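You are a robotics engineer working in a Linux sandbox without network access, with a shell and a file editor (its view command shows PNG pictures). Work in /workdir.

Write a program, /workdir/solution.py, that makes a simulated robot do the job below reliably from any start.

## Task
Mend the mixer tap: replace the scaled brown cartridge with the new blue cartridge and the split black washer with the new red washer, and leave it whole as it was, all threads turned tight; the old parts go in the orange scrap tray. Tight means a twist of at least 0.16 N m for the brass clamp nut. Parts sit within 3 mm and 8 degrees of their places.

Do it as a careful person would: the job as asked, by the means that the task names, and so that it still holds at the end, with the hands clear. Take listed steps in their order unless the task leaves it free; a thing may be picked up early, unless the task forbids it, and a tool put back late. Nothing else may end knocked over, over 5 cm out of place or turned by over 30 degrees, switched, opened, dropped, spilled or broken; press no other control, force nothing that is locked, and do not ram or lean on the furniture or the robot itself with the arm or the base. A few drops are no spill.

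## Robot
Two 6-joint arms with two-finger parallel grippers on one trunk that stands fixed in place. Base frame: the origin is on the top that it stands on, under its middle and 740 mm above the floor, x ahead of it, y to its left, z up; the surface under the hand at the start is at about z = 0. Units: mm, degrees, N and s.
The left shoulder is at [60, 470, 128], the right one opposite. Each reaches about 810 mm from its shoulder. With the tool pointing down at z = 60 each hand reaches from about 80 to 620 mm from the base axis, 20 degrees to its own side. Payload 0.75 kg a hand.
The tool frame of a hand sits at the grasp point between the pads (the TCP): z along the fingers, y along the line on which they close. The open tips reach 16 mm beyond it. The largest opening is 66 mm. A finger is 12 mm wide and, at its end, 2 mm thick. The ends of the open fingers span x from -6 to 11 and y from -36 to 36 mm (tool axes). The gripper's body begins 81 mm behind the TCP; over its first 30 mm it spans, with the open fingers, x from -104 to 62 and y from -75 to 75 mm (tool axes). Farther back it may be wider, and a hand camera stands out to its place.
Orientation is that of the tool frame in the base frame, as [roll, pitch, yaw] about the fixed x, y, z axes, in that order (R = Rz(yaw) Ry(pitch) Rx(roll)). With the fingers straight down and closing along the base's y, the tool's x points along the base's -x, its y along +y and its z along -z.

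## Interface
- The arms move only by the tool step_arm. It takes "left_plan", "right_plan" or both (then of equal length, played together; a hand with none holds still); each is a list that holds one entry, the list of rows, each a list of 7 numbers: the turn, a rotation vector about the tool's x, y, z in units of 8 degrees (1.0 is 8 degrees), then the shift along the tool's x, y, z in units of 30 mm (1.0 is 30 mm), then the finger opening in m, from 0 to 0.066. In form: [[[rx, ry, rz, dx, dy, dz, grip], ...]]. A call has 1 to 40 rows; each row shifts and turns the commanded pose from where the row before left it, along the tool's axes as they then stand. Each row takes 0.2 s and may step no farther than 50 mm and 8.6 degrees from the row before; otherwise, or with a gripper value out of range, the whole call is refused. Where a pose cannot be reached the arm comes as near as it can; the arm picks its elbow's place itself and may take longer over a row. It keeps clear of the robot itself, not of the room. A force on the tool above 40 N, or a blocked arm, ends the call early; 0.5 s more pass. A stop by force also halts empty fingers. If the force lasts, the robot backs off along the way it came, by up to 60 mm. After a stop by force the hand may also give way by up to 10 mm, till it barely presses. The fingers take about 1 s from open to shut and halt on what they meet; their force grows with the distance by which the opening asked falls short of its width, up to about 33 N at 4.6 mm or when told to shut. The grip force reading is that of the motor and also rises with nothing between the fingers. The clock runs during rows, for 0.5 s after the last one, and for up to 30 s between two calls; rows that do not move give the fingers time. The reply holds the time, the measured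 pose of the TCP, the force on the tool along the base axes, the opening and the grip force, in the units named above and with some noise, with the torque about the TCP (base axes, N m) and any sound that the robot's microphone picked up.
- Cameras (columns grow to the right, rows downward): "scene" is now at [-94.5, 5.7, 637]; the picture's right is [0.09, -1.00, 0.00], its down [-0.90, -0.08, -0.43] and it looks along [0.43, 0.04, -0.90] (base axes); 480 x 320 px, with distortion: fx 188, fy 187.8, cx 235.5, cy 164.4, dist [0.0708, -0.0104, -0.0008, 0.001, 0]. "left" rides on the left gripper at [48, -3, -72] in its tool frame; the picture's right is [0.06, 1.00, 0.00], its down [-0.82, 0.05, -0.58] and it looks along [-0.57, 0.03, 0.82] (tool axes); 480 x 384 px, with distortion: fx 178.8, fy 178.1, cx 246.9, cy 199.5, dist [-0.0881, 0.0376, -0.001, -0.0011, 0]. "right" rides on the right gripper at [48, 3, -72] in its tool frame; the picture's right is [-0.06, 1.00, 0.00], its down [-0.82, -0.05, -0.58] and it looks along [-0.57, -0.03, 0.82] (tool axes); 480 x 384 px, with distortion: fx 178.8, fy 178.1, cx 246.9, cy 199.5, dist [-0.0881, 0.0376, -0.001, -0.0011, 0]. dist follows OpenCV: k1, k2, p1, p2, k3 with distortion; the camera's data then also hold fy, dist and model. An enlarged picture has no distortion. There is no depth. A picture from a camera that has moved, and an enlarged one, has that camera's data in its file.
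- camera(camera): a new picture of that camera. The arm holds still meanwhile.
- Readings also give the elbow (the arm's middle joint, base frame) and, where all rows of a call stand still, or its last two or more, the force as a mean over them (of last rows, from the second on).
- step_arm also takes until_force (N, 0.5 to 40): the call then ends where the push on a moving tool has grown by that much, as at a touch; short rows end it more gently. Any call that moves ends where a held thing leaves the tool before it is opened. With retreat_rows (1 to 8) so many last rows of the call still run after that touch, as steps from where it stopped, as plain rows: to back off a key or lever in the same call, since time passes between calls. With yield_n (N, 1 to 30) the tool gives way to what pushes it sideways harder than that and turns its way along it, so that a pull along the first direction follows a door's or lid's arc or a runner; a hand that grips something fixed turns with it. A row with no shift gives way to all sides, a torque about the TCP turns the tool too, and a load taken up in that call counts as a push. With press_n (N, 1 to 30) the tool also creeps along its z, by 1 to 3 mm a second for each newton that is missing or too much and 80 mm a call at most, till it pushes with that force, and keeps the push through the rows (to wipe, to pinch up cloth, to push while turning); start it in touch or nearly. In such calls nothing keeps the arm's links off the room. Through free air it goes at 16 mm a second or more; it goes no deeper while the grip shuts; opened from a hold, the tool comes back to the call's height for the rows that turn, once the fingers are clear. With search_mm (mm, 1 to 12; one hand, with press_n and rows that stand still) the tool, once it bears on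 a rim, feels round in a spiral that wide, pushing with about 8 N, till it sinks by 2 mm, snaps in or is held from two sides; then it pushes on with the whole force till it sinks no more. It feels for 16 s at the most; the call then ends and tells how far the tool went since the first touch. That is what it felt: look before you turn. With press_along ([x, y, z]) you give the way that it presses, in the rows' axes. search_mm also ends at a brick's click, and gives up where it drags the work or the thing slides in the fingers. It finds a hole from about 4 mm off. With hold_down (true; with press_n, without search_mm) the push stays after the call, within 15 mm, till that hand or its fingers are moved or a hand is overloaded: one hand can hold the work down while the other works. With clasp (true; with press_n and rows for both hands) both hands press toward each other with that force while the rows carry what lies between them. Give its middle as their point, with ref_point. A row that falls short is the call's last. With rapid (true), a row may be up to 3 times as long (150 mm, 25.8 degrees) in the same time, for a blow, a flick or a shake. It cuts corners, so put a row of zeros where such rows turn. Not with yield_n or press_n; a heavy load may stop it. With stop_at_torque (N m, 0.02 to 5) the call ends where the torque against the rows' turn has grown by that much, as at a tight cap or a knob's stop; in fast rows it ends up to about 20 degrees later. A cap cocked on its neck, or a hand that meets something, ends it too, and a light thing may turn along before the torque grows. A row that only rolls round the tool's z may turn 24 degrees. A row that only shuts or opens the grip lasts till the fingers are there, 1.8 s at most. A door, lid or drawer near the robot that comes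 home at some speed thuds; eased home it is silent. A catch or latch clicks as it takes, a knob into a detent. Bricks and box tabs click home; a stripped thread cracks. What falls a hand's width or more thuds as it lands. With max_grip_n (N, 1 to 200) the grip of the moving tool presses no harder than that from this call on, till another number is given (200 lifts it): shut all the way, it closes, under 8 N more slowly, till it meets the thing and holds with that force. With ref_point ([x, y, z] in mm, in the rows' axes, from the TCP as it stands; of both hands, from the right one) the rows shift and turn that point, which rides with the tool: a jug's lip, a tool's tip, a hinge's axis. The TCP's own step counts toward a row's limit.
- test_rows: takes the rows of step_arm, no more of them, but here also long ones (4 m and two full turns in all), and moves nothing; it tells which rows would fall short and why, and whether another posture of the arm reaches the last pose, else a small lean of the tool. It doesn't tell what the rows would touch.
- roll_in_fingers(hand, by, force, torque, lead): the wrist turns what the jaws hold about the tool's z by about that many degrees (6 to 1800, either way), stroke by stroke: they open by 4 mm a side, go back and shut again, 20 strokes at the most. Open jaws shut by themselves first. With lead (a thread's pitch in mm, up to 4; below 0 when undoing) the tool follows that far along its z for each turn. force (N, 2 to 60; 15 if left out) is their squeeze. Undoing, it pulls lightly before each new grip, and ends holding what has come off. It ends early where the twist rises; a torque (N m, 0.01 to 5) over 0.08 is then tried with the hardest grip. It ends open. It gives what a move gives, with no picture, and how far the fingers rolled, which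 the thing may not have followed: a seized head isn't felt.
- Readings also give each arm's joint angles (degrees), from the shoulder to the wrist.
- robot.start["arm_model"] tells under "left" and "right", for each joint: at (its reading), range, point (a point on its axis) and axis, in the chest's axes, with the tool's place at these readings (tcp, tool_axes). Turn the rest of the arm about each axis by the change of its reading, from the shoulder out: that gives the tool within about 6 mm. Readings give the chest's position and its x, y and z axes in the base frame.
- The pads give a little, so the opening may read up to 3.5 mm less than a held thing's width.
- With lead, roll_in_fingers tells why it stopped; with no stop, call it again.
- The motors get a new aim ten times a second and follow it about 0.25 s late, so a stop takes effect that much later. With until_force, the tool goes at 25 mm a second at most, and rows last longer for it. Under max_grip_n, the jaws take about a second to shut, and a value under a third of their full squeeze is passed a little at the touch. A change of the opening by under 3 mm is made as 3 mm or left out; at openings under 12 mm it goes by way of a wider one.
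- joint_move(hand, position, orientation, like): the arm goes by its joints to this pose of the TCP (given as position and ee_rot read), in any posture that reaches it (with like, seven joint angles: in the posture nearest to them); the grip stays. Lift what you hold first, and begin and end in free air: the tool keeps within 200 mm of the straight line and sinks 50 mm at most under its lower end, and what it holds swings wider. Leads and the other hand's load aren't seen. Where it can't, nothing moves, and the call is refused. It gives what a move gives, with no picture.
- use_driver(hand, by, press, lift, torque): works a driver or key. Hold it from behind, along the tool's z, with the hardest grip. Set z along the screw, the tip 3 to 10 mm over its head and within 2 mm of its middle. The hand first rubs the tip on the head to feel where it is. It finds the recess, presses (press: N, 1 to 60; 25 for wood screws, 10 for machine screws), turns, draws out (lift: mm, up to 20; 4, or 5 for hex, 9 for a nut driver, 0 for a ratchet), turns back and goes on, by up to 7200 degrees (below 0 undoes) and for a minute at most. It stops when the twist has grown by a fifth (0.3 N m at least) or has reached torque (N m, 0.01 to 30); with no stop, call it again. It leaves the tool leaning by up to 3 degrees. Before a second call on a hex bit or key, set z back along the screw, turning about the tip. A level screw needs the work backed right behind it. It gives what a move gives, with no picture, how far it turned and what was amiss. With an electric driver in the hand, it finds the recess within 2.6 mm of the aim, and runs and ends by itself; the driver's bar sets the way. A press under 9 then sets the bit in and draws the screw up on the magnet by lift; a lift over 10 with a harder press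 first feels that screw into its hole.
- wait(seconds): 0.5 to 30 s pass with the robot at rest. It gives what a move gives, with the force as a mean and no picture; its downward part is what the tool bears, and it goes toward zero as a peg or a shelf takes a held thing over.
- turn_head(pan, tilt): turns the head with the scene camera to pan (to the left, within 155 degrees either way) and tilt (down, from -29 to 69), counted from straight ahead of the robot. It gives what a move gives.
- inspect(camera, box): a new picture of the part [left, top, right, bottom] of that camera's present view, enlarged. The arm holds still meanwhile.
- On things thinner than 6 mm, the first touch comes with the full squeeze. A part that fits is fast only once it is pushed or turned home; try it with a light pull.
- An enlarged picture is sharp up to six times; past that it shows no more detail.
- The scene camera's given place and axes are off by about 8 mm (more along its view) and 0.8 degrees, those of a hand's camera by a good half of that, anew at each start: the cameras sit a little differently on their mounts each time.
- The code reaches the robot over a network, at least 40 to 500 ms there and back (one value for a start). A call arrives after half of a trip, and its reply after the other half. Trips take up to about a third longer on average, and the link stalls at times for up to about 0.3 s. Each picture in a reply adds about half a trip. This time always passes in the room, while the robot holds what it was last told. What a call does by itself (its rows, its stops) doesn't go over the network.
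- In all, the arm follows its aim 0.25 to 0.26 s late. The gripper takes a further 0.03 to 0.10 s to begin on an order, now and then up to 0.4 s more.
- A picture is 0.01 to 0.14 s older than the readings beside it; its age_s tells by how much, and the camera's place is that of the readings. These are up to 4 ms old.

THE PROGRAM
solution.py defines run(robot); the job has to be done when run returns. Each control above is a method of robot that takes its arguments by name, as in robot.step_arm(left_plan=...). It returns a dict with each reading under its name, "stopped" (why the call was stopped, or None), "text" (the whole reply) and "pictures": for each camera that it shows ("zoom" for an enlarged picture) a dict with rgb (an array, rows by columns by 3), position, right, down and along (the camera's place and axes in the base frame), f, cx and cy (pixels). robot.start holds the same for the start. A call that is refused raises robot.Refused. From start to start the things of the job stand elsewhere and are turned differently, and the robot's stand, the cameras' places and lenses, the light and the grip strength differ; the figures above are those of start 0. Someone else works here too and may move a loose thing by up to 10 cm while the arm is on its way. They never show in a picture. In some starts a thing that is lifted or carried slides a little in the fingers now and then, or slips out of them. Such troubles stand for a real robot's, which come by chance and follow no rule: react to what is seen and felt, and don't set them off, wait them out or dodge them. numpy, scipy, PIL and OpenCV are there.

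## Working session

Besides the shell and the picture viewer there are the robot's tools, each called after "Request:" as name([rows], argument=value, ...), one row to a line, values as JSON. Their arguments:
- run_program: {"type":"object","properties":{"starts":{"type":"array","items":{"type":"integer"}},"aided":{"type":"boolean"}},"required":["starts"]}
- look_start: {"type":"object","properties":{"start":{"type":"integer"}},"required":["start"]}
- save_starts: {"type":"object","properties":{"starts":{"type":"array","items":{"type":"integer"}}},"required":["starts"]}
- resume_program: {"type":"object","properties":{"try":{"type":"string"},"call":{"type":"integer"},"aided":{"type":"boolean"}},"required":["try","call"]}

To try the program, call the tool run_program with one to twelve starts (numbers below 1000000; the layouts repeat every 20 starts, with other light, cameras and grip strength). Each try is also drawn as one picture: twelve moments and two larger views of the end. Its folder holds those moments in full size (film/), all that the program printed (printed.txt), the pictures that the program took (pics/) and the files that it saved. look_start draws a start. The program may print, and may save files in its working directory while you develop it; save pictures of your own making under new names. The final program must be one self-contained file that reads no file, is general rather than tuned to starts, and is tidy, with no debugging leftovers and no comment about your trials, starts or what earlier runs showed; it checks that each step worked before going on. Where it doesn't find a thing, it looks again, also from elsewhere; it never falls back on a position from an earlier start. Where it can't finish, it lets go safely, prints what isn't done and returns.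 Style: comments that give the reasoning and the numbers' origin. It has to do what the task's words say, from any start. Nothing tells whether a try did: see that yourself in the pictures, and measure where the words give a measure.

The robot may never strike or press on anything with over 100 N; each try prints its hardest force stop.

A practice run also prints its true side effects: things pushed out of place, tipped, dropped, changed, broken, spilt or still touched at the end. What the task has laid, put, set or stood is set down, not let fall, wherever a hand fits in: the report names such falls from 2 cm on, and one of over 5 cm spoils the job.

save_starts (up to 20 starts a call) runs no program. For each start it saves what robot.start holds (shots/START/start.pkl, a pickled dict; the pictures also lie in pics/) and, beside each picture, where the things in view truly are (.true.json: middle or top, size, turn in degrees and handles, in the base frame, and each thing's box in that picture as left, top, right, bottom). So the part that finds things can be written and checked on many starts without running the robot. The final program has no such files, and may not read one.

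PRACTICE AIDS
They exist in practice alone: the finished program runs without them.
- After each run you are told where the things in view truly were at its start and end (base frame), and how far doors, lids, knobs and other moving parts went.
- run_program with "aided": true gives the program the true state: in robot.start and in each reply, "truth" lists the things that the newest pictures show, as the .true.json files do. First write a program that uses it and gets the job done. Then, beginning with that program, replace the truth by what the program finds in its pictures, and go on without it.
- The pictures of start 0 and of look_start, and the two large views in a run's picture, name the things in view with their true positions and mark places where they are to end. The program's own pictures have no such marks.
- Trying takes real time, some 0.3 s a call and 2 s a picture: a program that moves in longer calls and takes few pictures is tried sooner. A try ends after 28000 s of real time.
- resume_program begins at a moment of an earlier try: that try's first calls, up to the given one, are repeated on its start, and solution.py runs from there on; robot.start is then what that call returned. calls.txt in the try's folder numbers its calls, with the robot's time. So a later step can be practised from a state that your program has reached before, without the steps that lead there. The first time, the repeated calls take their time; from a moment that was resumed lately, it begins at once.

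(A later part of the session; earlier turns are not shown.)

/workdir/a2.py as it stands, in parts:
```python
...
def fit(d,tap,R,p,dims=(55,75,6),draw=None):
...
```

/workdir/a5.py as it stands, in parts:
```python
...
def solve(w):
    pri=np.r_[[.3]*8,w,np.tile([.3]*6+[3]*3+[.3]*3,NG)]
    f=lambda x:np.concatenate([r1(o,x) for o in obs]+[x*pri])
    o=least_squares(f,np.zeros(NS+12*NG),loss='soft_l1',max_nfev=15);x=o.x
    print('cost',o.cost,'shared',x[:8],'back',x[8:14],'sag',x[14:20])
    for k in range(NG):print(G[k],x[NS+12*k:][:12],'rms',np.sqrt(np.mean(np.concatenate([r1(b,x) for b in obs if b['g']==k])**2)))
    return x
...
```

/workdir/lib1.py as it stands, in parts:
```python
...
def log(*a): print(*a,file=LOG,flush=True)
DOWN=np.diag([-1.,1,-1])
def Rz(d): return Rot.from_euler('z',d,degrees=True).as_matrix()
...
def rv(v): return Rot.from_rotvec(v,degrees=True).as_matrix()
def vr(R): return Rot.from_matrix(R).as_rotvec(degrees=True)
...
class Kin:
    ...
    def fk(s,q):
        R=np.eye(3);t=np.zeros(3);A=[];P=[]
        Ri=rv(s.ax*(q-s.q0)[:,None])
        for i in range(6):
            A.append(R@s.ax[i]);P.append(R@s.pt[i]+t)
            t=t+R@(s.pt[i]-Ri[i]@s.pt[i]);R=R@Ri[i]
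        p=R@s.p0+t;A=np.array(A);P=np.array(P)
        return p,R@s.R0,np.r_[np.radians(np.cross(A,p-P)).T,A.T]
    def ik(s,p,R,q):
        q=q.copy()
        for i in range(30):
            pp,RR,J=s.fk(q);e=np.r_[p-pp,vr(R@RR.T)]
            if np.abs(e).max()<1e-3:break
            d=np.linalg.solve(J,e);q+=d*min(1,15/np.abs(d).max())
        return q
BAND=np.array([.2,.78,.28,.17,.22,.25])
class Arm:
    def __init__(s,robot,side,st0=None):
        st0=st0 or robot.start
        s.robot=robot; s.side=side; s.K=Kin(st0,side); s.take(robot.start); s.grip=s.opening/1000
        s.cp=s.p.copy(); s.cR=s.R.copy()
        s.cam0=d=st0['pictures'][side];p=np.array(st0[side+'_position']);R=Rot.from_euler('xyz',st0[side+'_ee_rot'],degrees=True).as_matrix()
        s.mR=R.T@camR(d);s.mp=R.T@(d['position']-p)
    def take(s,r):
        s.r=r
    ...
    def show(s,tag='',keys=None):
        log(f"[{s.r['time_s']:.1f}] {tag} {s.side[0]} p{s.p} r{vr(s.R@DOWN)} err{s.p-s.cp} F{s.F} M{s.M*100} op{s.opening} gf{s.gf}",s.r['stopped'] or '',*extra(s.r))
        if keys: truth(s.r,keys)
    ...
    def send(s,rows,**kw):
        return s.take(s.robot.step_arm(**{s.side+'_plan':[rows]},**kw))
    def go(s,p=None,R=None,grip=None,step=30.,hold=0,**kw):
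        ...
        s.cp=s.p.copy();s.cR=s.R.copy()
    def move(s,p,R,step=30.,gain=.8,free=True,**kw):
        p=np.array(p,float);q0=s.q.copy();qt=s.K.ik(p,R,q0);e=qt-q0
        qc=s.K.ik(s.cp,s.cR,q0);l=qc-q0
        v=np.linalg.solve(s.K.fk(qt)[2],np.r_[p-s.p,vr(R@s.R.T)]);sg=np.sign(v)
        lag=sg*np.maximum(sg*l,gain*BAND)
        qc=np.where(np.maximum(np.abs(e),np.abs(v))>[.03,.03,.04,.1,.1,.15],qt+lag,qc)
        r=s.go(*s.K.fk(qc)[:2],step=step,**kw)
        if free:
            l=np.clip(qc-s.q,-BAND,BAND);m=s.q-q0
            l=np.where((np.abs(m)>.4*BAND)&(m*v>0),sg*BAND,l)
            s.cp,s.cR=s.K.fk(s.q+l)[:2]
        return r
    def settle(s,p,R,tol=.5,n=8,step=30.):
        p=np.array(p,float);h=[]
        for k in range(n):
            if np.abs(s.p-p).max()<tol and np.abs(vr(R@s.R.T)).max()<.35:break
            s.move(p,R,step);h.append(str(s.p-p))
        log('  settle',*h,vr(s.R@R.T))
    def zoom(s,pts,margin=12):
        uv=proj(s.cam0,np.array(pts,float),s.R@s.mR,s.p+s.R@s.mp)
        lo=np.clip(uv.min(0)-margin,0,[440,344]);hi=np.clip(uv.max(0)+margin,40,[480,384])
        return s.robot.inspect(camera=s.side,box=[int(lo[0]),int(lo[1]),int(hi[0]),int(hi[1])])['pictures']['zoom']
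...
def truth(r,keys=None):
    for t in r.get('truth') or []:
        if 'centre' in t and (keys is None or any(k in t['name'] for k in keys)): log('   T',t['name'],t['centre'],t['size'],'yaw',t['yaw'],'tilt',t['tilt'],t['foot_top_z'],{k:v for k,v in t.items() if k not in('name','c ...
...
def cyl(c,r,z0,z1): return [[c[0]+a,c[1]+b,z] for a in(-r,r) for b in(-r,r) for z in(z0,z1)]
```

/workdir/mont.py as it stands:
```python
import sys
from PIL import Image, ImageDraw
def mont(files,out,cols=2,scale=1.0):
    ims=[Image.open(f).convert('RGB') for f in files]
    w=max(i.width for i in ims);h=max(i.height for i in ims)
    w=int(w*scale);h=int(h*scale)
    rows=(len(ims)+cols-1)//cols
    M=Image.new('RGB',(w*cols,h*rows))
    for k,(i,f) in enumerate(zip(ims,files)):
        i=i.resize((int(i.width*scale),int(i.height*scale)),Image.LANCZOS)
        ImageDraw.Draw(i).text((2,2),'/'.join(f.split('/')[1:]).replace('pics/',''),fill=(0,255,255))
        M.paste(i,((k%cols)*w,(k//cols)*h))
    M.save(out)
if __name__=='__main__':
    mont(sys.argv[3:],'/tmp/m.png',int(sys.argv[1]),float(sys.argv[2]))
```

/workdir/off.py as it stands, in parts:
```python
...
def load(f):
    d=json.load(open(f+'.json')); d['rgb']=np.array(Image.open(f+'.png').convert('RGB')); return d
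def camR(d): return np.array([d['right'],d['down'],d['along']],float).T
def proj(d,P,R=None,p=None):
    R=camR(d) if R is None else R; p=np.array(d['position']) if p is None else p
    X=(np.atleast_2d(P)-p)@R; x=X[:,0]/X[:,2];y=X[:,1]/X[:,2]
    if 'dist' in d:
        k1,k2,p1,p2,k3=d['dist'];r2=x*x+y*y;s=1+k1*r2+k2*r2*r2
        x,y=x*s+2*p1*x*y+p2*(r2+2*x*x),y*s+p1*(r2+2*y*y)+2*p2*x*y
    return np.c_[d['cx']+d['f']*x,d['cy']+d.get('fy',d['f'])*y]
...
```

```bash
cd /workdir && cat > sl.sh <<'E'
#!/bin/sh
# compact log view
d=${1:-$(ls -d runs/* | tail -1)}
grep -v '^  settle' $d/log.txt | sed -e ':a;N;$!ba;s/\n   T / | /g' | sed -e 's/\[\([0-9.]*, \)\{2\}[0-9.]*\] yaw/y/g; s/\.0\b//g; s/  */ /g; s/\[ /[/g; s/new \|scaled \|split \|chrome \|mixer \|brass clamp //g' | cut -c1-${2:-230}
E
chmod +x sl.sh; ./sl.sh
```

```text
===== 0 0 0
[343] hover r p[233.4 -2.9 155] r[-1.3 -0.8 -2.6] err[2 -0.8 8.3] F[2.4 5.6 4.4] M[-37 4 0] op28.6 gf32.8 | blue cartridge [230, 0, 148] y -90 tilt 1 [107, 190] 
[344.9] down r p[232.7 -2.3 146.6] r[-1.1 -0.8 -2.5] err[1.3 -0.2 9.9] F[1.5 3.5 3.7] M[-40 4 3] op28.6 gf32.8 | blue cartridge [230, 1, 140] y -90 tilt 1 [99, 181] 
[346.7] down r p[232.3 -3.5 143.2] r[-1 -0.8 -2.4] err[0.9 -1.4 16.5] F[1.2 3.7 15.8] M[-56 21 -4] op28.6 gf33 | blue cartridge [229, 0, 137] y -90 tilt 1 [95, 178] 
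[348.5] down r p[232.3 -4.2 142.5] r[-0.2 -1.1 -2.5] err[0.9 -2.1 25.8] F[-1.2 -4.1 22.7] M[-59 24 -2] op28.6 gf33 | blue cartridge [229, 0, 136] y -90 tilt 2 [95, 178] 
[349.8] up r p[230.9 -3 150.9] r[-1.7 -0.7 -2.5] err[-0.4 -0.6 6.8] F[-5.4 -14.8 -5.7] M[35 1 1] op28.6 gf32.9 | blue cartridge [228, 0, 144] y -90 tilt 1 [103, 186] 
===== 2 0 0
[353.4] hover r p[235.5 -3.6 155.7] r[-1.6 -0.9 -2.8] err[-1 0.5 -6.7] F[0 2.3 -6.2] M[30 -22 3] op28.6 gf32.9 | blue cartridge [233, -1, 149] y -91 tilt 1 [108, 190] 
[355.2] down r p[236.9 -3.4 150.2] r[-1.2 -1 -3] err[0.4 0.7 -2.2] F[5.4 17.3 2.8] M[-39 5 1] op28.6 gf33.2 | blue cartridge [234, 0, 144] y -91 tilt 1 [102, 185] 
[357] down r p[236.9 -3.6 145.8] r[-0.7 -1.2 -3] err[0.4 0.5 3.4] F[5.1 14.6 7.2] M[-50 1 -2] op28.6 gf33.4 | blue cartridge [234, 0, 139] y -91 tilt 1 [98, 181] 
[358.8] down r p[236.8 -4 145.9] r[0.2 -1.5 -3.2] err[0.3 0.1 13.5] F[2.4 8.4 13.8] M[-63 4 -1] op28.6 gf32.5 | blue cartridge [234, 0, 139] y -91 tilt 2 [98, 181] 
[360.6] down r p[237.2 -2.6 145.3] r[1.2 -1.7 -3.2] err[0.7 1.5 22.9] F[0.7 3.9 19.2] M[-69 5 -8] op28.7 gf33.1 | blue cartridge [234, 1, 139] y -91 tilt 2 [98, 181] 
[361.9] up r p[237 -2.2 155.8] r[0.2 -1.4 -3.2] err[-0.5 -0.7 6.1] F[-5.9 -14.3 -4.9] M[27 -22 1] op28.7 gf33.1 | blue cartridge [234, 1, 150] y -91 tilt 1 [109, 191] 
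===== 0 2 0
[365.2] hover r p[233.2 -1.1 154.6] r[-1.6 -1 -2.4] err[1.2 -0.2 -8.3] F[1.5 0.8 -6.2] M[36 2 2] op28.7 gf32.8 | blue cartridge [230, 2, 148] y -90 tilt 1 [107, 190] 
[367] down r p[233.2 -0.9 147] r[-1.5 -1.1 -2.4] err[1.2 0 -5.9] F[6.8 18.9 2.1] M[-31 25 -1] op28.7 gf33.1 | blue cartridge [230, 2, 141] y -90 tilt 1 [100, 182] 
[368.9] down r p[232.1 -2.6 141.9] r[-1.1 -1.2 -2.3] err[0.1 -1.7 -1] F[5 13.8 5.2] M[-36 27 3] op28.7 gf33.2 | blue cartridge [229, 1, 136] y -90 tilt 1 [95, 177] 
[370.7] down r p[232 -2.7 135.7] r[-0.9 -1.3 -2.3] err[-0 -1.8 2.8] F[4.1 11.3 8.5] M[-47 25 3] op28.7 gf33.3 | blue cartridge [229, 1, 130] y -90 tilt 0 [89, 171] 
[372.6] down r p[232.1 -3 127.7] r[-0.7 -1.4 -2.3] err[0.1 -2.1 4.8] F[2.9 9.1 8.6] M[-41 21 0] op28.7 gf33.1 | blue cartridge [229, 1, 122] y -91 tilt 0 [80, 163] 
[374] up r p[231 -3.5 156.6] r[-1.5 -1.2 -1.8] err[-0.6 -1.3 -3.7] F[-1.8 -4.3 -6.5] M[38 -11 -1] op28.7 gf32.9 | blue cartridge [228, -1, 150] y -90 tilt 1 [109, 192] 
===== -2 0 0
[377.3] hover r p[232.2 -3.6 154.4] r[-1.5 -0.9 -2.6] err[-0.6 0.2 8.2] F[-0.4 1.6 4.3] M[-34 16 -4] op28.7 gf33.9 | blue cartridge [229, 0, 148] y -91 tilt 1 [107, 190] 
[379.1] down r p[232.6 -2.7 145.5] r[-1.4 -0.9 -2.6] err[-0.2 1.1 9.3] F[0 1 4.1] M[-31 14 0] op28.7 gf32.7 | blue cartridge [229, 1, 139] y -91 tilt 1 [98, 181] 
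[380.9] down r p[232.2 -2.6 138.5] r[-1.3 -0.9 -2.5] err[-0.6 1.2 12.3] F[1.1 3.4 9.4] M[-38 19 -1] op28.7 gf32.8 | blue cartridge [229, 1, 132] y -91 tilt 1 [91, 173] 
[382.7] down r p[232.1 -3.1 129.3] r[-1.2 -1 -2.5] err[-0.7 0.7 13.1] F[1.1 2.6 9.5] M[-42 18 -2] op28.7 gf32.9 | blue cartridge [229, 1, 123] y -91 tilt 1 [82, 164] 
[384.6] down r p[232.3 -3.1 121.2] r[-1.2 -1 -2.5] err[-0.5 0.7 15] F[-0.9 -1.9 11.1] M[-41 21 -4] op28.7 gf33.1 | blue cartridge [229, 1, 115] y -91 tilt 1 [74, 156] 
[386.2] up r p[232.2 -2.1 154.2] r[-2.2 -0.5 -2.1] err[-1.1 0.5 -0.8] F[-1.9 -7.7 -6.5] M[28 -23 -5] op28.7 gf33.6 | blue cartridge [229, 1, 148] y -90 tilt 2 [107, 190] 
===== 0 -3 0
[395.5] hover r p[233.9 -5.9 154.6] r[-1.2 -1 -2.3] err[-1.8 -1.6 5.3] F[-3.2 -8.9 -0.9] M[-42 2 -4] op28.6 gf33.4 | blue cartridge [231, -3, 148] y -90 tilt 1 [107, 190] 
[397.3] down r p[234.9 -3 148] r[-0.6 -0.9 -2.2] err[-0.8 1.3 8.7] F[0.1 1.9 4.3] M[-34 -2 -1] op28.6 gf32.7 | blue cartridge [232, 1, 142] y -90 tilt 0 [101, 183] 
[399.1] down r p[235.7 -2.4 145.1] r[-0.1 -1 -2.3] err[0 1.9 15.8] F[1.8 6.5 15.4] M[-58 -3 -2] op28.6 gf33.3 | blue cartridge [232, 1, 139] y -90 tilt 1 [98, 180] 
[400.9] down r p[235.1 -1.3 144.8] r[0.9 -1.3 -2.2] err[-0.6 3 25.5] F[0.4 1.6 21.3] M[-45 15 3] op28.6 gf33.3 | blue cartridge [232, 3, 139] y -91 tilt 2 [97, 181] 
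[402.4] up r p[236.6 0.3 155.6] r[-0.3 -0.8 -2.2] err[-0.4 1.1 5.5] F[-5.5 -14.7 -5.8] M[33 -18 -1] op28.6 gf33.1 | blue cartridge [233, 4, 150] y -91 tilt 1 [108, 191] 
===== 3 3 0
[405.7] hover r p[236.8 -0.3 154.8] r[-1.6 -0.9 -2.5] err[1.2 0.2 -5.4] F[3.7 12 2.9] M[-30 17 1] op28.6 gf32.6 | blue cartridge [234, 3, 149] y -91 tilt 2 [107, 190] 
[407.5] down r p[236.7 -1 145] r[-1.5 -0.9 -2.5] err[1.1 -0.5 -5.2] F[5.9 15.8 7] M[-32 18 3] op28.6 gf32.5 | blue cartridge [233, 2, 139] y -91 tilt 2 [98, 181] 
[409.3] down r p[237 -0.4 145.1] r[-0.6 -1.2 -2.5] err[1.4 0.1 4.9] F[3.7 9.2 13.3] M[-31 26 7] op28.6 gf32.7 | blue cartridge [234, 3, 139] y -91 tilt 2 [98, 180] 
[411.1] down r p[237.1 -0.5 144.9] r[0.4 -1.5 -2.7] err[1.5 -0 14.7] F[2.4 4.1 18.8] M[-31 35 4] op28.6 gf33.1 | blue cartridge [234, 3, 139] y -91 tilt 2 [97, 181] 
[412.9] down r p[236.9 -0.6 144.6] r[1.3 -1.9 -2.8] err[1.3 -0.1 24.4] F[0.7 2 28] M[-60 21 -6] op28.7 gf32.7 | blue cartridge [233, 3, 139] y -92 tilt 3 [97, 181] 
[414.1] up r p[235.7 -1.2 145.3] r[-0.9 -1.2 -2.6] err[-0.4 -2.3 -0.7] F[-4.9 -14.4 -3.8] M[34 -17 -3] op28.7 gf32.9 | blue cartridge [233, 2, 140] y -91 tilt 2 [98, 181] 
===== 0 0 6
[419.9] hover r p[233.6 -3.5 155.6] r[-1.7 -0.9 3.7] err[1.6 0.9 8.2] F[-0.1 -0.9 2] M[27 4 4] op28.7 gf33.5 | blue cartridge [230, 0, 150] y -85 tilt 2 [108, 191] 
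[421.7] down r p[233.1 -3.9 144.5] r[-2.2 -0.8 3.8] err[1.1 0.5 7.1] F[1 2.1 4] M[-29 24 -3] op28.7 gf33.1 | blue cartridge [230, -1, 139] y -85 tilt 2 [97, 180] 
[423.5] down r p[231.2 -3 136] r[-1.9 -0.9 4.1] err[-0.8 1.4 8.6] F[2.6 8.3 9.1] M[-25 18 2] op28.7 gf33.2 | blue cartridge [228, 1, 130] y -85 tilt 2 [88, 172] 
[425.3] down r p[231.5 -3.1 129.6] r[-1.8 -1 4] err[-0.5 1.3 12.2] F[1.2 3.8 9.7] M[-36 22 -4] op28.7 gf33 | blue cartridge [228, 1, 124] y -85 tilt 2 [82, 165] 
[427.2] down r p[231.4 -3.1 121.1] r[-1.6 -1 3.9] err[-0.6 1.3 13.7] F[-0.1 0.7 9.8] M[-33 16 2] op28.6 gf32.8 | blue cartridge [228, 0, 115] y -85 tilt 2 [74, 157] 
[428.8] up r p[231 -2.8 152.9] r[-3 -0.5 3.9] err[-1.7 -0.2 -2.1] F[-3.5 -7.5 -6] M[34 -4 0] op28.6 gf33 | blue cartridge [228, 0, 147] y -85 tilt 2 [105, 189] 
===== 0 0 12
[433] hover r p[233.8 -3.7 155.1] r[-1.6 -0.3 9.2] err[-1 0.5 -7] F[-1.7 -3 -6.3] M[35 -13 2] op28.6 gf32.8 | blue cartridge [231, -1, 149] y -80 tilt 1 [108, 191] 
[434.8] down r p[234 -3.6 149.1] r[-1.5 -0.3 9.2] err[-0.8 0.6 -3] F[5.4 14.8 2.9] M[-38 18 2] op28.6 gf32.9 | blue cartridge [231, 0, 143] y -80 tilt 1 [102, 184] 
[436.7] down r p[234.1 -3.8 144.6] r[-0.9 -0.6 9.1] err[-0.7 0.4 2.5] F[4.9 14.6 8.1] M[-39 9 -3] op28.6 gf33.1 | blue cartridge [231, 0, 139] y -80 tilt 2 [97, 180] 
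[438.5] down r p[234 -4.1 144.5] r[-0.1 -1 8.9] err[-0.8 0.1 12.4] F[2.4 6.9 14.5] M[-50 9 -5] op28.6 gf32.6 | blue cartridge [231, 0, 139] y -80 tilt 3 [97, 181] 
[440.3] down r p[233.7 -3.1 144.1] r[0.8 -1.4 8.9] err[-1.1 1.1 22] F[0.2 2.9 20.7] M[-52 13 -4] op28.6 gf33.4 | blue cartridge [230, 1, 138] y -81 tilt 4 [96, 181] 
[441.9] up r p[234.3 -4.2 161.7] r[0.4 -1.1 9] err[-0.7 -0.3 -9.9] F[1 3.2 -6.4] M[30 -26 -4] op28.6 gf33 | blue cartridge [231, -1, 156] y -81 tilt 4 [114, 198] 
```

```bash
cd /workdir && python - <<'E'
s=open('lib1.py').read()
a=s.index('    def move(');b=s.index('    def settle(')
s=s[:a]+'''    def move(s,p,R,step=30.,gain=.85,free=True,push=0.,**kw):
        p=np.array(p,float);q0=s.q.copy();qt=s.K.ik(p,R,q0);e=qt-q0;J=s.K.fk(qt)[2]
        l=np.clip(s.K.ik(s.cp,s.cR,q0)-q0,-BAND,BAND)
        v=np.linalg.solve(J,np.r_[p-s.p,vr(R@s.R.T)]);sg=np.sign(v)
        lag=sg*np.maximum(sg*l,gain*BAND)
        qc=np.where(np.maximum(np.abs(e),np.abs(v))>[.03,.03,.04,.1,.1,.15],qt+lag,q0+l)
        qc=qc+np.degrees(-np.degrees(J[2])/1000*push/KP)
        r=s.go(*s.K.fk(qc)[:2],step=step,**kw)
        if free and not push:
            l=np.clip(qc-s.q,-BAND,BAND);m=s.q-q0
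            l=np.where((np.abs(m)>.4*BAND)&(m*v>0),sg*BAND,l)
            s.cp,s.cR=s.K.fk(s.q+l)[:2]
        return r
'''+s[b:]
s=s.replace('class Arm:','KP=np.array([43,265,227,10,37,10.])\nclass Arm:')
open('lib1.py','w').write(s)
E
cat > body.py <<'E'
def run(robot):
    st0=pickle.load(open('/workdir/shots/0/start.pkl','rb'))
    r=robot.wait(seconds=.5);robot.start=r
    R=Arm(robot,'right',st0);L=Arm(robot,'left',st0);R.grip=0
    tap=np.array([230,0,0.]);off=np.array([-2,3.5,5.]);RD=rv([-1.6,-.8,-2.5])@DOWN
    def look(z0=60,z1=180):
        r=robot.inspect(camera='right',box=[150,60,340,215])
        L.zoom(cyl(tap,25,z0,z1),2)
        truth(r,['blue'])
    def to(p,yaw=0,**k): R.settle(np.array(p,float)-off,RD@Rz(-yaw),**k)
    for dx,dy,yaw in [(3,0,0),(0,3,0),(-3,-3,0)]:
        log('=====',dx,dy,yaw)
        to([230+dx,dy,168],yaw,tol=2);to([230+dx,dy,154],yaw,tol=1);R.show('hover',['blue'])
        R.send([[0,0,0,0,0,0,0]]*3,press_n=8,search_mm=5);R.show('search',['blue'])
        R.cp,R.cR=R.p.copy(),R.R.copy()
        R.move(np.r_[R.p[:2],170],R.R,step=10);R.show('up',['blue'])
    to([230,0,168],tol=2);to([230,0,154],tol=.8);R.show('hover',['blue'])
    p=tap-off
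    for z,f in((145,3),(135,6),(125,6),(117,6),(117,12),(117,18),(117,24)):
        R.move([*p[:2],z-5],RD,step=4,push=f,hold=2);R.show('push %d %d'%(z,f),['blue'])
    R.move(R.p,RD,free=False,hold=2);R.show('relax',['blue'])
    R.go(grip=66,hold=2);R.show('open',['blue'])
    to([230,0,190],tol=2);look()
E
cat lib1.py body.py > solution.py
```

```text
(no output)
```

Request:
resume_program(try="runs/013_start0", call=299, aided=true)

```text
start 0: the program ran to its end; ended at 425 s after 49 calls; force stops 0; side effects: none; picture: runs/015_start0/film.png
truly, at the start (base frame, mm): new blue cartridge middle [202.0, -143.0, 41.0], turned 46.0 degrees; new red washer middle [108.0, -177.0, 4.0], turned 168.0 degrees; chrome shroud middle [230.0, 0.0, 108.0], turned -90.0 degrees; mixer handle middle [199.0, 0.0, 145.0], turned -90.0 degrees; scrap tray top [151.0, 247.0, 4.0], turned -124.0 degrees; leaflet middle [530.0, -131.0, 133.0], turned -79.0 degrees; orange scrap tray middle [151.0, 247.0, 13.0], turned -124.0 degrees
truly, at the end (base frame, mm): new blue cartridge middle [245.0, -3.0, 129.0], turned -82.0 degrees; new red washer middle [108.0, -177.0, 4.0], turned 168.0 degrees; brass clamp nut middle [201.0, -259.0, 19.0], turned -1.0 degrees; chrome shroud middle [301.0, -290.0, 22.0], turned -90.0 degrees; mixer handle middle [315.0, -197.0, 11.0], turned -89.0 degrees; scaled brown cartridge middle [115.0, -249.0, 41.0], turned -90.0 degrees; split black washer middle [114.0, -249.0, 64.0], turned 59.0 degrees; scrap tray top [151.0, 247.0, 4.0], turned -124.0 degrees; orange scrap tray middle [151.0, 247.0, 13.0], turned -124.0 degrees; leaflet middle [530.0, -131.0, 133.0], turned -79.0 degrees
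```

```bash
cd /workdir && ./sl.sh "" 420
```

```text
===== 3 0 0
[344.8] hover r p[234.6 -3.8 149] r[-1.6 -0.5 -2.6] err[-1 0.5 -8.2] F[-0.2 2.8 -5.9] M[29 -20 0] op28.6 gf33 | blue cartridge [232, -1, 142] y -90 tilt 1 [101, 184] 
[357.2] search r p[231.8 -5 113.6] r[-0.4 2 -2.6] err[-3.8 -0.7 -43.6] F[0.3 3.9 8.9] M[-20 -7 0] op28.6 gf33 the right tool went since the first touch: [-3.6, -0.8, -31.9] | blue cartridge [228, -1, 107] y -90 tilt 2 [66, 149] 
[359.1] up r p[231.1 -4.9 144.5] r[-2.8 2.8 -2.6] err[1.9 -1.2 5.3] F[-1.9 -1.3 -3.6] M[51 -1 0] op28.7 gf32.9 | blue cartridge [227, -2, 138] y -90 tilt 1 [97, 179] 
===== 0 3 0
[365.8] hover r p[232.3 -0.8 149.8] r[-1.4 -0.7 -2.5] err[-1.3 -0.1 5.4] F[-3.9 -10.4 -1.9] M[16 -20 0] op28.7 gf33.1 | blue cartridge [229, 2, 143] y -90 tilt 5 [101, 186] 
[382.4] search r p[231.5 -4.1 112.8] r[-1.2 -0.1 -2.5] err[-2.1 -3.4 -31.6] F[0.8 0.7 10.4] M[15 -9 0] op28.6 gf33 stopped in row 3 (right hand): it sank and bears again, or is held from two sides; the commanded pose is now the measured one the right tool went since the first touch: [-1.3, -3.6, -32.6] stopped in row 3 (right hand): it sank and bears again, or is held from two sides; the commanded pose is now the mea
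[384.3] up r p[231.5 -3.3 161.8] r[-1.9 0.1 -2.5] err[-0.3 0 -2.5] F[-2.1 -7.3 -5.9] M[28 -20 2] op28.6 gf32.8 | blue cartridge [229, 0, 156] y -90 tilt 0 [115, 197] 
===== -3 -3 0
[388.5] hover r p[229.5 -6.2 149.6] r[-1.4 -0.8 -2.5] err[2.7 0.7 8.1] F[-0.9 -3.1 1.8] M[35 -13 -2] op28.6 gf33.1 | blue cartridge [226, -3, 144] y -90 tilt 1 [103, 185] 
[398.9] search r p[236.6 -3 132.5] r[-1.2 -0.9 -2.9] err[9.8 3.9 -9] F[0.5 -1.1 10.6] M[40 -16 0] op28.7 gf32.8 stopped in row 3 (right hand): it sank and bears again, or is held from two sides; the commanded pose is now the measured one the right tool went since the first touch: [7.6, 4.9, -12.2] stopped in row 3 (right hand): it sank and bears again, or is held from two sides; the commanded pose is now the measured
[400.3] up r p[236.1 -3.3 165.4] r[-1.8 -0.8 -3] err[-1.3 0.1 1] F[-4.6 -12.9 -5] M[35 -7 3] op28.7 gf33.6 | blue cartridge [234, 0, 161] y -88 tilt 9 [117, 204] 
[407.8] hover r p[232.2 -3.2 148.8] r[-1.5 -0.7 -2.8] err[-2.2 0.9 6.7] F[-1.4 -1.2 3] M[-31 16 -1] op28.6 gf33.4 | blue cartridge [230, 0, 144] y -87 tilt 9 [101, 187] 
[409.6] push 145 3 r p[234.3 -3.6 141.4] r[-1.2 -1.2 -2.7] err[3.7 0.4 12.5] F[1.2 -0.1 7.9] M[14 7 -3] op28.6 gf33.2 | blue cartridge [232, 0, 137] y -87 tilt 11 [93, 180] 
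[411.4] push 135 6 r p[241.9 -4 136.9] r[-0.5 -1.6 -3.2] err[13.3 0.7 23] F[6.7 8.7 18.4] M[-24 24 -3] op28.5 gf33.1 | blue cartridge [240, 0, 133] y -85 tilt 22 [88, 178] 
[413] push 125 6 r p[244.5 -5.1 133.7] r[-0.3 -1.8 -3.5] err[16.1 -0.1 29.7] F[6.8 6.3 26.6] M[-18 17 5] op28.4 gf32.9 | blue cartridge [243, -1, 130] y -85 tilt 26 [85, 175] 
[414.4] push 117 6 r p[244.4 -5.3 131.8] r[0.1 -1.9 -4.2] err[16 -0.1 35.8] F[5.8 3.1 32.7] M[-36 26 -7] op28.6 gf33.2 | blue cartridge [244, -2, 130] y -85 tilt 26 [85, 175] 
[416.1] push 117 12 r p[244.7 -5.6 126.7] r[0.3 -1.9 -4.3] err[17.5 1.5 38.5] F[5.8 4.5 33.3] M[-20 22 -11] op28.6 gf32.9 | blue cartridge [244, -2, 130] y -84 tilt 27 [84, 175] 
[417.7] push 117 18 r p[244.9 -5.7 126.4] r[0.3 -1.8 -4.4] err[19.5 4.8 45.7] F[1.3 -7.3 30.9] M[34 -9 -10] op28.6 gf33.1 | blue cartridge [244, -2, 130] y -84 tilt 28 [84, 175] 
[419.3] push 117 24 r p[244.4 -5.4 122.3] r[-0.1 -1.4 -4.6] err[20.3 7.4 49.2] F[3.6 -1.7 35.7] M[6 8 -22] op28.6 gf33.4 | blue cartridge [244, -3, 130] y -84 tilt 28 [84, 175] 
[420.8] relax r p[244.2 -3.9 122.3] r[-1.4 -0.9 -2.8] err[1.9 0.6 5.6] F[-1.9 -7.2 -1.9] M[27 -1 -12] op28.6 gf32.7 | blue cartridge [245, -1, 130] y -82 tilt 28 [84, 175] 
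[422.4] open r p[243.2 -5 122.4] r[-1.8 -0.8 -2.1] err[0.9 -0.5 5.7] F[-3.9 -11.8 -2.6] M[27 -22 2] op65.6 gf0.1 | blue cartridge [245, -3, 129] y -82 tilt 29 [84, 175] | blue cartridge [245, -3, 129] y -82 tilt 29 [84, 175] 
```

```bash
cd /workdir && cat > body.py <<'E'
def run(robot):
    st0=pickle.load(open('/workdir/shots/0/start.pkl','rb'))
    r=robot.wait(seconds=.5);robot.start=r
    R=Arm(robot,'right',st0);L=Arm(robot,'left',st0)
    tap=np.array([230,0,0.]);off=np.array([-2,3.5,5.]);RD=rv([-1.6,-.8,-2.5])@DOWN
    def to(p,yaw=0,**k): R.settle(np.array(p,float)-off,RD@Rz(-yaw),**k)
    out=[]
    for d,yaw in [((0,0,20),0),((20,0,0),0),((-20,0,0),0),((0,20,0),0),((0,-20,0),0),((0,0,-20),0),((0,0,20),20),((0,0,20),-20),((0,20,20),0),((0,-20,20),0)]:
        to(np.array([230,0,160])+d,yaw,tol=5);R.move(np.array([230,0,160])-off,RD,gain=.5)
        z=robot.inspect(camera='right',box=[150,60,340,215])['pictures']['zoom'];out.append((d,yaw,R.p,R.R,z))
    pickle.dump(out,open('rep.pkl','wb'))
E
cat lib1.py body.py > solution.py
```

```text
(no output)
```

Request:
resume_program(try="runs/011_start0", call=278)

```text
start 0: the program ran to its end; ended at 339 s after 36 calls; force stops 0; side effects: none; picture: runs/016_start0/film.png
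truly, at the start (base frame, mm): new blue cartridge middle [202.0, -143.0, 41.0], turned 46.0 degrees; new red washer middle [108.0, -177.0, 4.0], turned 168.0 degrees; chrome shroud middle [230.0, 0.0, 108.0], turned -90.0 degrees; mixer handle middle [199.0, 0.0, 145.0], turned -90.0 degrees; scrap tray top [151.0, 247.0, 4.0], turned -124.0 degrees; leaflet middle [530.0, -131.0, 133.0], turned -79.0 degrees; orange scrap tray middle [151.0, 247.0, 13.0], turned -124.0 degrees
truly, at the end (base frame, mm): new blue cartridge middle [202.0, -143.0, 41.0], turned 46.0 degrees; new red washer middle [108.0, -177.0, 4.0], turned 168.0 degrees; brass clamp nut middle [201.0, -259.0, 19.0], turned -1.0 degrees; chrome shroud middle [301.0, -290.0, 22.0], turned -90.0 degrees; mixer handle middle [315.0, -197.0, 11.0], turned -89.0 degrees; scaled brown cartridge middle [115.0, -249.0, 41.0], turned -90.0 degrees; split black washer middle [114.0, -249.0, 64.0], turned 59.0 degrees; scrap tray top [151.0, 247.0, 4.0], turned -124.0 degrees; orange scrap tray middle [151.0, 247.0, 13.0], turned -124.0 degrees; leaflet middle [530.0, -131.0, 133.0], turned -79.0 degrees
```

```bash
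cd /workdir && cat > a6.py <<'E'
from off import *
import glob
D=pickle.load(open(sorted(glob.glob('runs/*/rep.pkl'))[-1],'rb'))
tap=np.array([230,0,0.]);z0=D[0][4]
off=np.array([-2,3.5,5.])
g0=z0['rgb'].mean(2).astype(np.float32)
# pick bolts + neck by hand via plate fit
import a2
R,p,*_=a2.fit(z0,tap,camR(z0),np.array(z0['position']));Q=R@camR(z0).T
P=np.array([[-41,-61,9],[-41,61,9],[41,-61,9],[41,61,9],[-17,0,96]])+tap
u0=proj(z0,P,R,p)
for d,yaw,tp,tR,z in D:
    R1=Q@camR(z);p1=p+Q@(np.array(z['position'])-z0['position']);u1=proj(z,P,R1,p1)
    g=z['rgb'].mean(2).astype(np.float32);o=[]
    for a,b,X in zip(u0,u1,P):
        T=cv2.getRectSubPix(g0,(31,31),tuple(a));S=cv2.getRectSubPix(g,(61,61),tuple(b))
        T=cv2.resize(T,None,fx=5,fy=5,interpolation=cv2.INTER_CUBIC);S=cv2.resize(S,None,fx=5,fy=5,interpolation=cv2.INTER_CUBIC)
        m=cv2.matchTemplate(S,T,cv2.TM_CCOEFF_NORMED);k=np.array(cv2.minMaxLoc(m)[3])/5-15
        o.append(k*((X-p)@R[:,2])/z['f'])
    print(d,yaw,np.round(tp-D[0][2],1),np.round(np.ravel(o),1))
E
python a6.py
```

```text
(0, 0, 20) 0 [0. 0. 0.] [0. 0. 0. 0. 0. 0. 0. 0. 0. 0.]
(20, 0, 0) 0 [-2.2  1.5 -6.8] [-0.4 -0.2 -0.1 -0.1 -0.4  0.  -0.1  0.2 -0.2  0.1]
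(-20, 0, 0) 0 [ 1.4 -3.  -1. ] [ 0.2 -0.2  0.3 -0.2  0.1 -0.2  0.2 -0.1  0.2 -0.1]
(0, 20, 0) 0 [ 2.7 -0.3 -5.1] [-0.4 -0.8 -0.5 -1.  -0.3 -0.9 -0.3 -1.  -0.2 -0.7]
(0, -20, 0) 0 [-2.2 -1.5 -3.1] [ 0.  -0.3  0.4 -0.1  0.   0.   0.2  0.   0.5  0.1]
(0, 0, -20) 0 [ 0.  -2.2 -5.2] [0.4 0.3 0.7 0.3 0.3 0.4 0.7 0.6 0.4 0.4]
(0, 0, 20) 20 [ 0.5 -1.2 -2.9] [ 0.1 -0.5  0.1 -0.4  0.  -0.6  0.  -0.3  0.  -0.4]
(0, 0, 20) -20 [ 0.2  0.3 -2.4] [ 0.  -0.1  0.  -0.2  0.  -0.1  0.  -0.1  0.1 -0.1]
(0, 20, 20) 0 [ 2.3  0.7 -5.3] [-0.2 -0.3 -0.5 -0.3 -0.3 -0.6 -0.6 -0.4 -0.3 -0.2]
(0, -20, 20) 0 [-0.4 -1.5 -3.7] [ 0.3  0.   0.3  0.   0.2  0.   0.3  0.   0.2 -0.1]
```

```bash
cd /workdir && cat > pre.py <<'E'
def setup(robot):
    global R,L,tap,off,RD,look,to,descend
    st0=pickle.load(open('/workdir/shots/0/start.pkl','rb'))
    r=robot.wait(seconds=.5);robot.start=r
    R=Arm(robot,'right',st0);L=Arm(robot,'left',st0)
    if R.gf>3:R.grip=0
    tap=np.array([230,0,0.]);off=np.array([-3.5,3.5,5.]);RD=rv([-1.6,-.8,-2.5])@DOWN
    def look(keys=None,z0=60,z1=180,side=True):
        r=robot.inspect(camera='right',box=[130,70,360,254])
        if side:L.zoom(cyl(tap,25,z0,z1),2)
        if keys:truth(r,keys)
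    def to(p,yaw=0,**k): R.settle(np.array(p,float)-off,RD@Rz(-yaw),**k)
    def descend(xy,zf,keys,yaw=0):
        for z,f in zf:
            R.move(np.r_[xy,z]-off,RD@Rz(-yaw),step=4,push=f,hold=1);R.show('z%g f%g'%(z,f),keys)
E
cat > body.py <<'E'
def run(robot):
    setup(robot);K=['blue']
    to([210,-20,190],tol=5)
    to([203,-142,190],136,tol=3)
    to([203,-142,110],136,tol=1);look(side=False)
    to([203,-142,36],136,tol=1);look(side=False)
    R.go(grip=0,hold=2,max_grip_n=200);R.show('grip',K);look(side=False)
    R.move(R.p+[0,0,130],R.R);R.show('up',K)
    to([230,0,165],tol=3)
    to([230,0,140],tol=.7);R.show('hover',K);look(K)
    descend([230,0],[(131,2),(126,5),(119,6)],K)
    R.move(R.p,RD,free=False,hold=1);R.go(grip=40,hold=2);R.show('open',K)
    to([230,0,140],tol=1)
    R.go(grip=0,hold=2);R.show('grip',K)
    descend([230,0],[(130,6),(121,6),(121,10),(121,16)],K)
    R.move(R.p,RD,free=False,hold=1);R.go(grip=50,hold=2);R.show('open',K)
    to([230,0,180],tol=2);look(K)
    K=['red']
    to([108,-177,180],tol=4);to([108,-177,70],tol=1);look(K,side=False)
    to([108,-177,28],tol=1);look(K,side=False)
    R.move(R.p+[0,0,-3],RD);R.go(R.cp+[0,0,-20],step=2,until_force=4);R.show('touch',K);R.cp,R.cR=R.p.copy(),R.R.copy()
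    R.move(np.r_[np.array([108,-177])-off[:2],R.p[2]+1],RD);R.show('ready',K)
    R.go(grip=0,hold=3,max_grip_n=10);R.show('grip',K);look(K,side=False)
    R.move(R.p+[0,0,165],RD);R.show('up',K)
    to([230,0,180],tol=1);R.show('hover',K);look(K)
    to([230,0,152],tol=.7);R.show('hover',K);look(K)
    descend([230,0],[(143,1),(138,1),(133,1),(132,5)],K);look(K)
    R.move(R.p,RD,free=False,hold=1);R.go(grip=50,hold=2);R.show('open',K)
    to([230,0,185],tol=2);look(K)
    K=['nut'];R.go(grip=66)
    to([201,-259,185],tol=4);to([201,-259,90],tol=1);look(K,side=False)
    to([201,-259,25],tol=1);look(K,side=False)
    R.go(grip=0,hold=3,max_grip_n=200);R.show('grip',K);look(K,side=False)
    R.move(R.p+[0,0,165],RD);R.show('up',K)
    to([230,0,183],tol=1);R.show('hover',K);look(K)
E
cat lib1.py pre.py body.py > solution.py
```

```text
(no output)
```

Request:
resume_program(try="runs/011_start0", call=278, aided=true)

```text
start 0: the program ran to its end; ended at 439 s after 126 calls; force stops 0; side effects: mixer nut is still touched; picture: runs/017_start0/film.png
truly, at the start (base frame, mm): new blue cartridge middle [202.0, -143.0, 41.0], turned 46.0 degrees; new red washer middle [108.0, -177.0, 4.0], turned 168.0 degrees; chrome shroud middle [230.0, 0.0, 108.0], turned -90.0 degrees; mixer handle middle [199.0, 0.0, 145.0], turned -90.0 degrees; scrap tray top [151.0, 247.0, 4.0], turned -124.0 degrees; leaflet middle [530.0, -131.0, 133.0], turned -79.0 degrees; orange scrap tray middle [151.0, 247.0, 13.0], turned -124.0 degrees
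truly, at the end (base frame, mm): new blue cartridge middle [228.0, 0.0, 107.0], turned -90.0 degrees; new red washer middle [231.0, -1.0, 131.0], turned -180.0 degrees; brass clamp nut middle [230.0, 0.0, 178.0], turned 1.0 degrees; chrome shroud middle [301.0, -290.0, 22.0], turned -90.0 degrees; mixer handle middle [315.0, -197.0, 11.0], turned -89.0 degrees; scaled brown cartridge middle [115.0, -249.0, 41.0], turned -90.0 degrees; split black washer middle [114.0, -249.0, 64.0], turned 59.0 degrees; scrap tray top [151.0, 247.0, 4.0], turned -124.0 degrees; orange scrap tray middle [151.0, 247.0, 13.0], turned -124.0 degrees; leaflet middle [530.0, -131.0, 133.0], turned -79.0 degrees
```

```bash
cd /workdir && ./sl.sh "" 200; d=$(ls -d runs/* | tail -1); tail -1 $d/calls.txt; python mont.py 5 0.64 $(ls $d/pics/*zoom.png | tail -20)
```

```text
[330.3] grip r p[206.8 -146.6 31.5] r[-1.4 1.8 133.5] err[0.5 0.1 -2.7] F[3.3 8.7 -2] M[8 -15 3] op28.6 gf33.4 | blue cartridge [203, -142, 41] y 46 tilt 0 [0, 82] 
[332.1] up r p[207.3 -147.5 158.8] r[-1.3 2.4 133.4] err[-0.6 0.2 -6.2] F[0.2 2.5 -6] M[24 -23 3] op28.6 gf32.9 | blue cartridge [204, -144, 169] y 46 tilt 0 [127, 210] 
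[338.6] hover r p[233.2 -3.9 135] r[-1.6 -0.6 -2.2] err[-1.7 0.2 4.7] F[-4.3 -10.9 -4.9] M[37 -11 -1] op28.6 gf33.4 | blue cartridge [230, -1, 146] y -90 tilt 0 [104, 187] | blue cartridge [230, -1, 1
[340.6] z131 f2 r p[233.7 -3.9 127.5] r[-1.6 -0.7 -2.7] err[1.5 0.2 11.5] F[0.9 0.1 4] M[-31 24 0] op28.6 gf33.1 | blue cartridge [231, 0, 138] y -90 tilt 0 [97, 179] 
[342.1] z126 f5 r p[231.8 -3.7 121.7] r[-1.7 -1 -2.4] err[0.5 1.3 15.4] F[1.1 2.5 8.7] M[-28 23 2] op28.6 gf32.9 | blue cartridge [229, 0, 133] y -90 tilt 0 [91, 174] 
[343.6] z119 f6 r p[231.9 -4 114] r[-1.7 -0.6 -2.6] err[-1.1 2.3 16.1] F[0.5 3 9.7] M[-32 10 0] op28.6 gf33.1 | blue cartridge [229, 0, 125] y -90 tilt 1 [84, 166] 
[346.1] open r p[231.5 -3.8 114.9] r[-1.5 -1 -2.4] err[0.6 0.1 -3.4] F[5.1 14.3 -2.5] M[36 -5 -2] op39.6 gf0.1 | blue cartridge [229, 0, 125] y -90 tilt 0 [84, 166] 
[350] grip r p[233.3 -2.9 135.5] r[-1.5 -0.7 -2.5] err[1.9 -0.4 6.7] F[-0.1 -1.4 3.5] M[2 -13 2] op28.7 gf33.1 | blue cartridge [229, 1, 125] y -90 tilt 1 [83, 166] 
[351.8] z130 f6 r p[233.5 -3.1 122.7] r[-1.6 -0.8 -2.3] err[2.2 2.1 12.8] F[1.2 4 9.6] M[-17 27 -7] op28.7 gf33.4 | blue cartridge [229, 0, 112] y -90 tilt 1 [71, 153] 
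[353.2] z121 f6 r p[233.3 -3.2 118.3] r[-1.6 -0.8 -2.4] err[2.6 2.2 18.3] F[-0.8 0 15] M[-9 -3 4] op28.7 gf33 | blue cartridge [229, 0, 107] y -90 tilt 1 [66, 149] 
[354.5] z121 f10 r p[233.4 -3.5 118.1] r[-1.4 -0.7 -2.5] err[4 2.9 23.4] F[2 4.5 21] M[-14 -7 -1] op28.7 gf33.3 | blue cartridge [229, 0, 107] y -90 tilt 1 [66, 148] 
[355.9] z121 f16 r p[233.7 -3.9 117.8] r[-1.3 -0.7 -2.6] err[4.8 4.7 30.8] F[-0.5 -4.3 24.7] M[23 10 2] op28.6 gf33.5 | blue cartridge [229, 0, 107] y -90 tilt 0 [66, 148] 
[358.4] open r p[233.8 -3.8 117.4] r[-1.6 -0.9 -2.5] err[1.2 -0.5 5.1] F[-1.5 -4.5 1] M[2 11 1] op49.6 gf0.1 | blue cartridge [228, 0, 107] y -90 tilt 0 [66, 148] | blue cartridge [228, 0, 107] y -90 
[379.8] touch r p[112 -180.5 14.1] r[-1.9 -0.8 -2.1] err[0.2 3.4 19.9] F[0.1 -0.7 -1.6] M[38 -14 10] op49.7 gf0 stopped in row 5 (right hand): the force on the tool changed by as much as was asked; th
[380.6] ready r p[111.5 -182.2 14.8] r[-1.9 -0.7 -2.4] err[1.4 -0.5 -2.9] F[1.6 8.8 -5.6] M[2 -2 3] op49.6 gf0.1 | red washer [108, -177, 4] y 168 tilt 0 [0, 8] 
[384.1] grip r p[111.4 -183.5 15.3] r[-1.8 -0.7 -2.6] err[1.3 -1.8 -2.4] F[0.6 2.7 -1.7] M[36 -15 8] op25.2 gf7.1 | red washer [108, -179, 4] y 169 tilt 1 [0, 9] | red washer [108, -179, 5] y 169 tilt
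[386.1] up r p[110.1 -186.2 178.2] r[-1.9 -0.8 -2.4] err[0.5 0.2 -5.4] F[0.2 1.3 -5.9] M[30 4 0] op25.2 gf7.6 | red washer [107, -183, 168] y 170 tilt 1 [164, 172] 
[393.2] hover r p[233.7 -2.8 174.6] r[-1.5 -0.9 -2.4] err[1.3 0.3 -5.1] F[6.6 18.5 5] M[-30 18 1] op25.2 gf7.4 | red washer [232, 0, 165] y 170 tilt 0 [161, 169] | red washer [232, 0, 164] y 170 tilt 
[400.4] hover r p[233.9 -2.3 148.7] r[-1 -1 -2.8] err[-2 1.3 -5.3] F[8 19.5 3] M[-32 20 -1] op30.9 gf11.8 | red washer [233, 1, 139] y 171 tilt 2 [134, 144] | red washer [233, 1, 139] y 171 tilt 2 [13
[403] z143 f1 r p[234.8 -3.1 142.5] r[-1 -0.9 -2.4] err[-0.6 1.6 13] F[0.8 3 8.1] M[-17 8 -2] op30.9 gf9.7 | red washer [234, 0, 133] y 174 tilt 17 [124, 142] 
[404.2] z138 f1 r p[233.5 -3.3 139.1] r[-1.2 -0.9 -2.5] err[1.1 0.4 15.6] F[3 5.9 16] M[-40 25 0] op30.6 gf8.9 | red washer [232, 0, 131] y 178 tilt 31 [119, 142] 
[405.4] z133 f1 r p[233.8 -3.3 136.6] r[-1 -1 -2.7] err[1.6 0.5 18.1] F[2 2.4 15] M[-39 22 -5] op30.5 gf8.3 | red washer [232, 0, 131] y 179 tilt 31 [119, 142] 
[406.7] z132 f5 r p[233.6 -3.7 129.7] r[-1.3 -0.9 -2.3] err[2.5 1 17.5] F[0.1 -3.1 10] M[6 -9 -3] op30.6 gf7.7 | red washer [232, 0, 131] y 180 tilt 31 [119, 142] | red washer [232, 0, 131] y 180 tilt
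[410] open r p[231.2 -2.9 129.8] r[-1.8 -0.6 -2.4] err[-0.8 -0.1 5.6] F[-1.2 -4 0.8] M[-19 8 1] op50.2 gf0 | red washer [231, -1, 131] y -180 tilt 28 [118, 143] | red washer [231, -1, 131] y -180 tilt
[430.3] grip r p[204.3 -264.2 21.2] r[-1.4 -0.8 -2.8] err[-0.7 -0.4 -2.3] F[4.2 6.2 -1.7] M[-24 27 -4] op42.6 gf32.4 | nut [201, -260, 20] y -1 tilt 0 [0, 39] | nut [201, -260, 20] y -1 tilt 0 [0, 39]
[432.3] up r p[203.9 -264.1 184.2] r[-1.8 -1 -2.3] err[1.2 -0.4 -4.9] F[0.9 1.6 -6.4] M[29 -6 -3] op42.6 gf32.8 | nut [200, -261, 183] y 0 tilt 0 [163, 202] 
[438.2] hover r p[233.3 -2.6 177.9] r[-1.3 -0.9 -2.3] err[1.6 -1.1 8.3] F[0.4 0 4.3] M[-38 2 3] op42.6 gf32.9 | nut [230, 0, 178] y 1 tilt 1 [159, 198] | nut [230, 0, 178] y 1 tilt 1 [159, 198] 
404 438.5 s inspect
```

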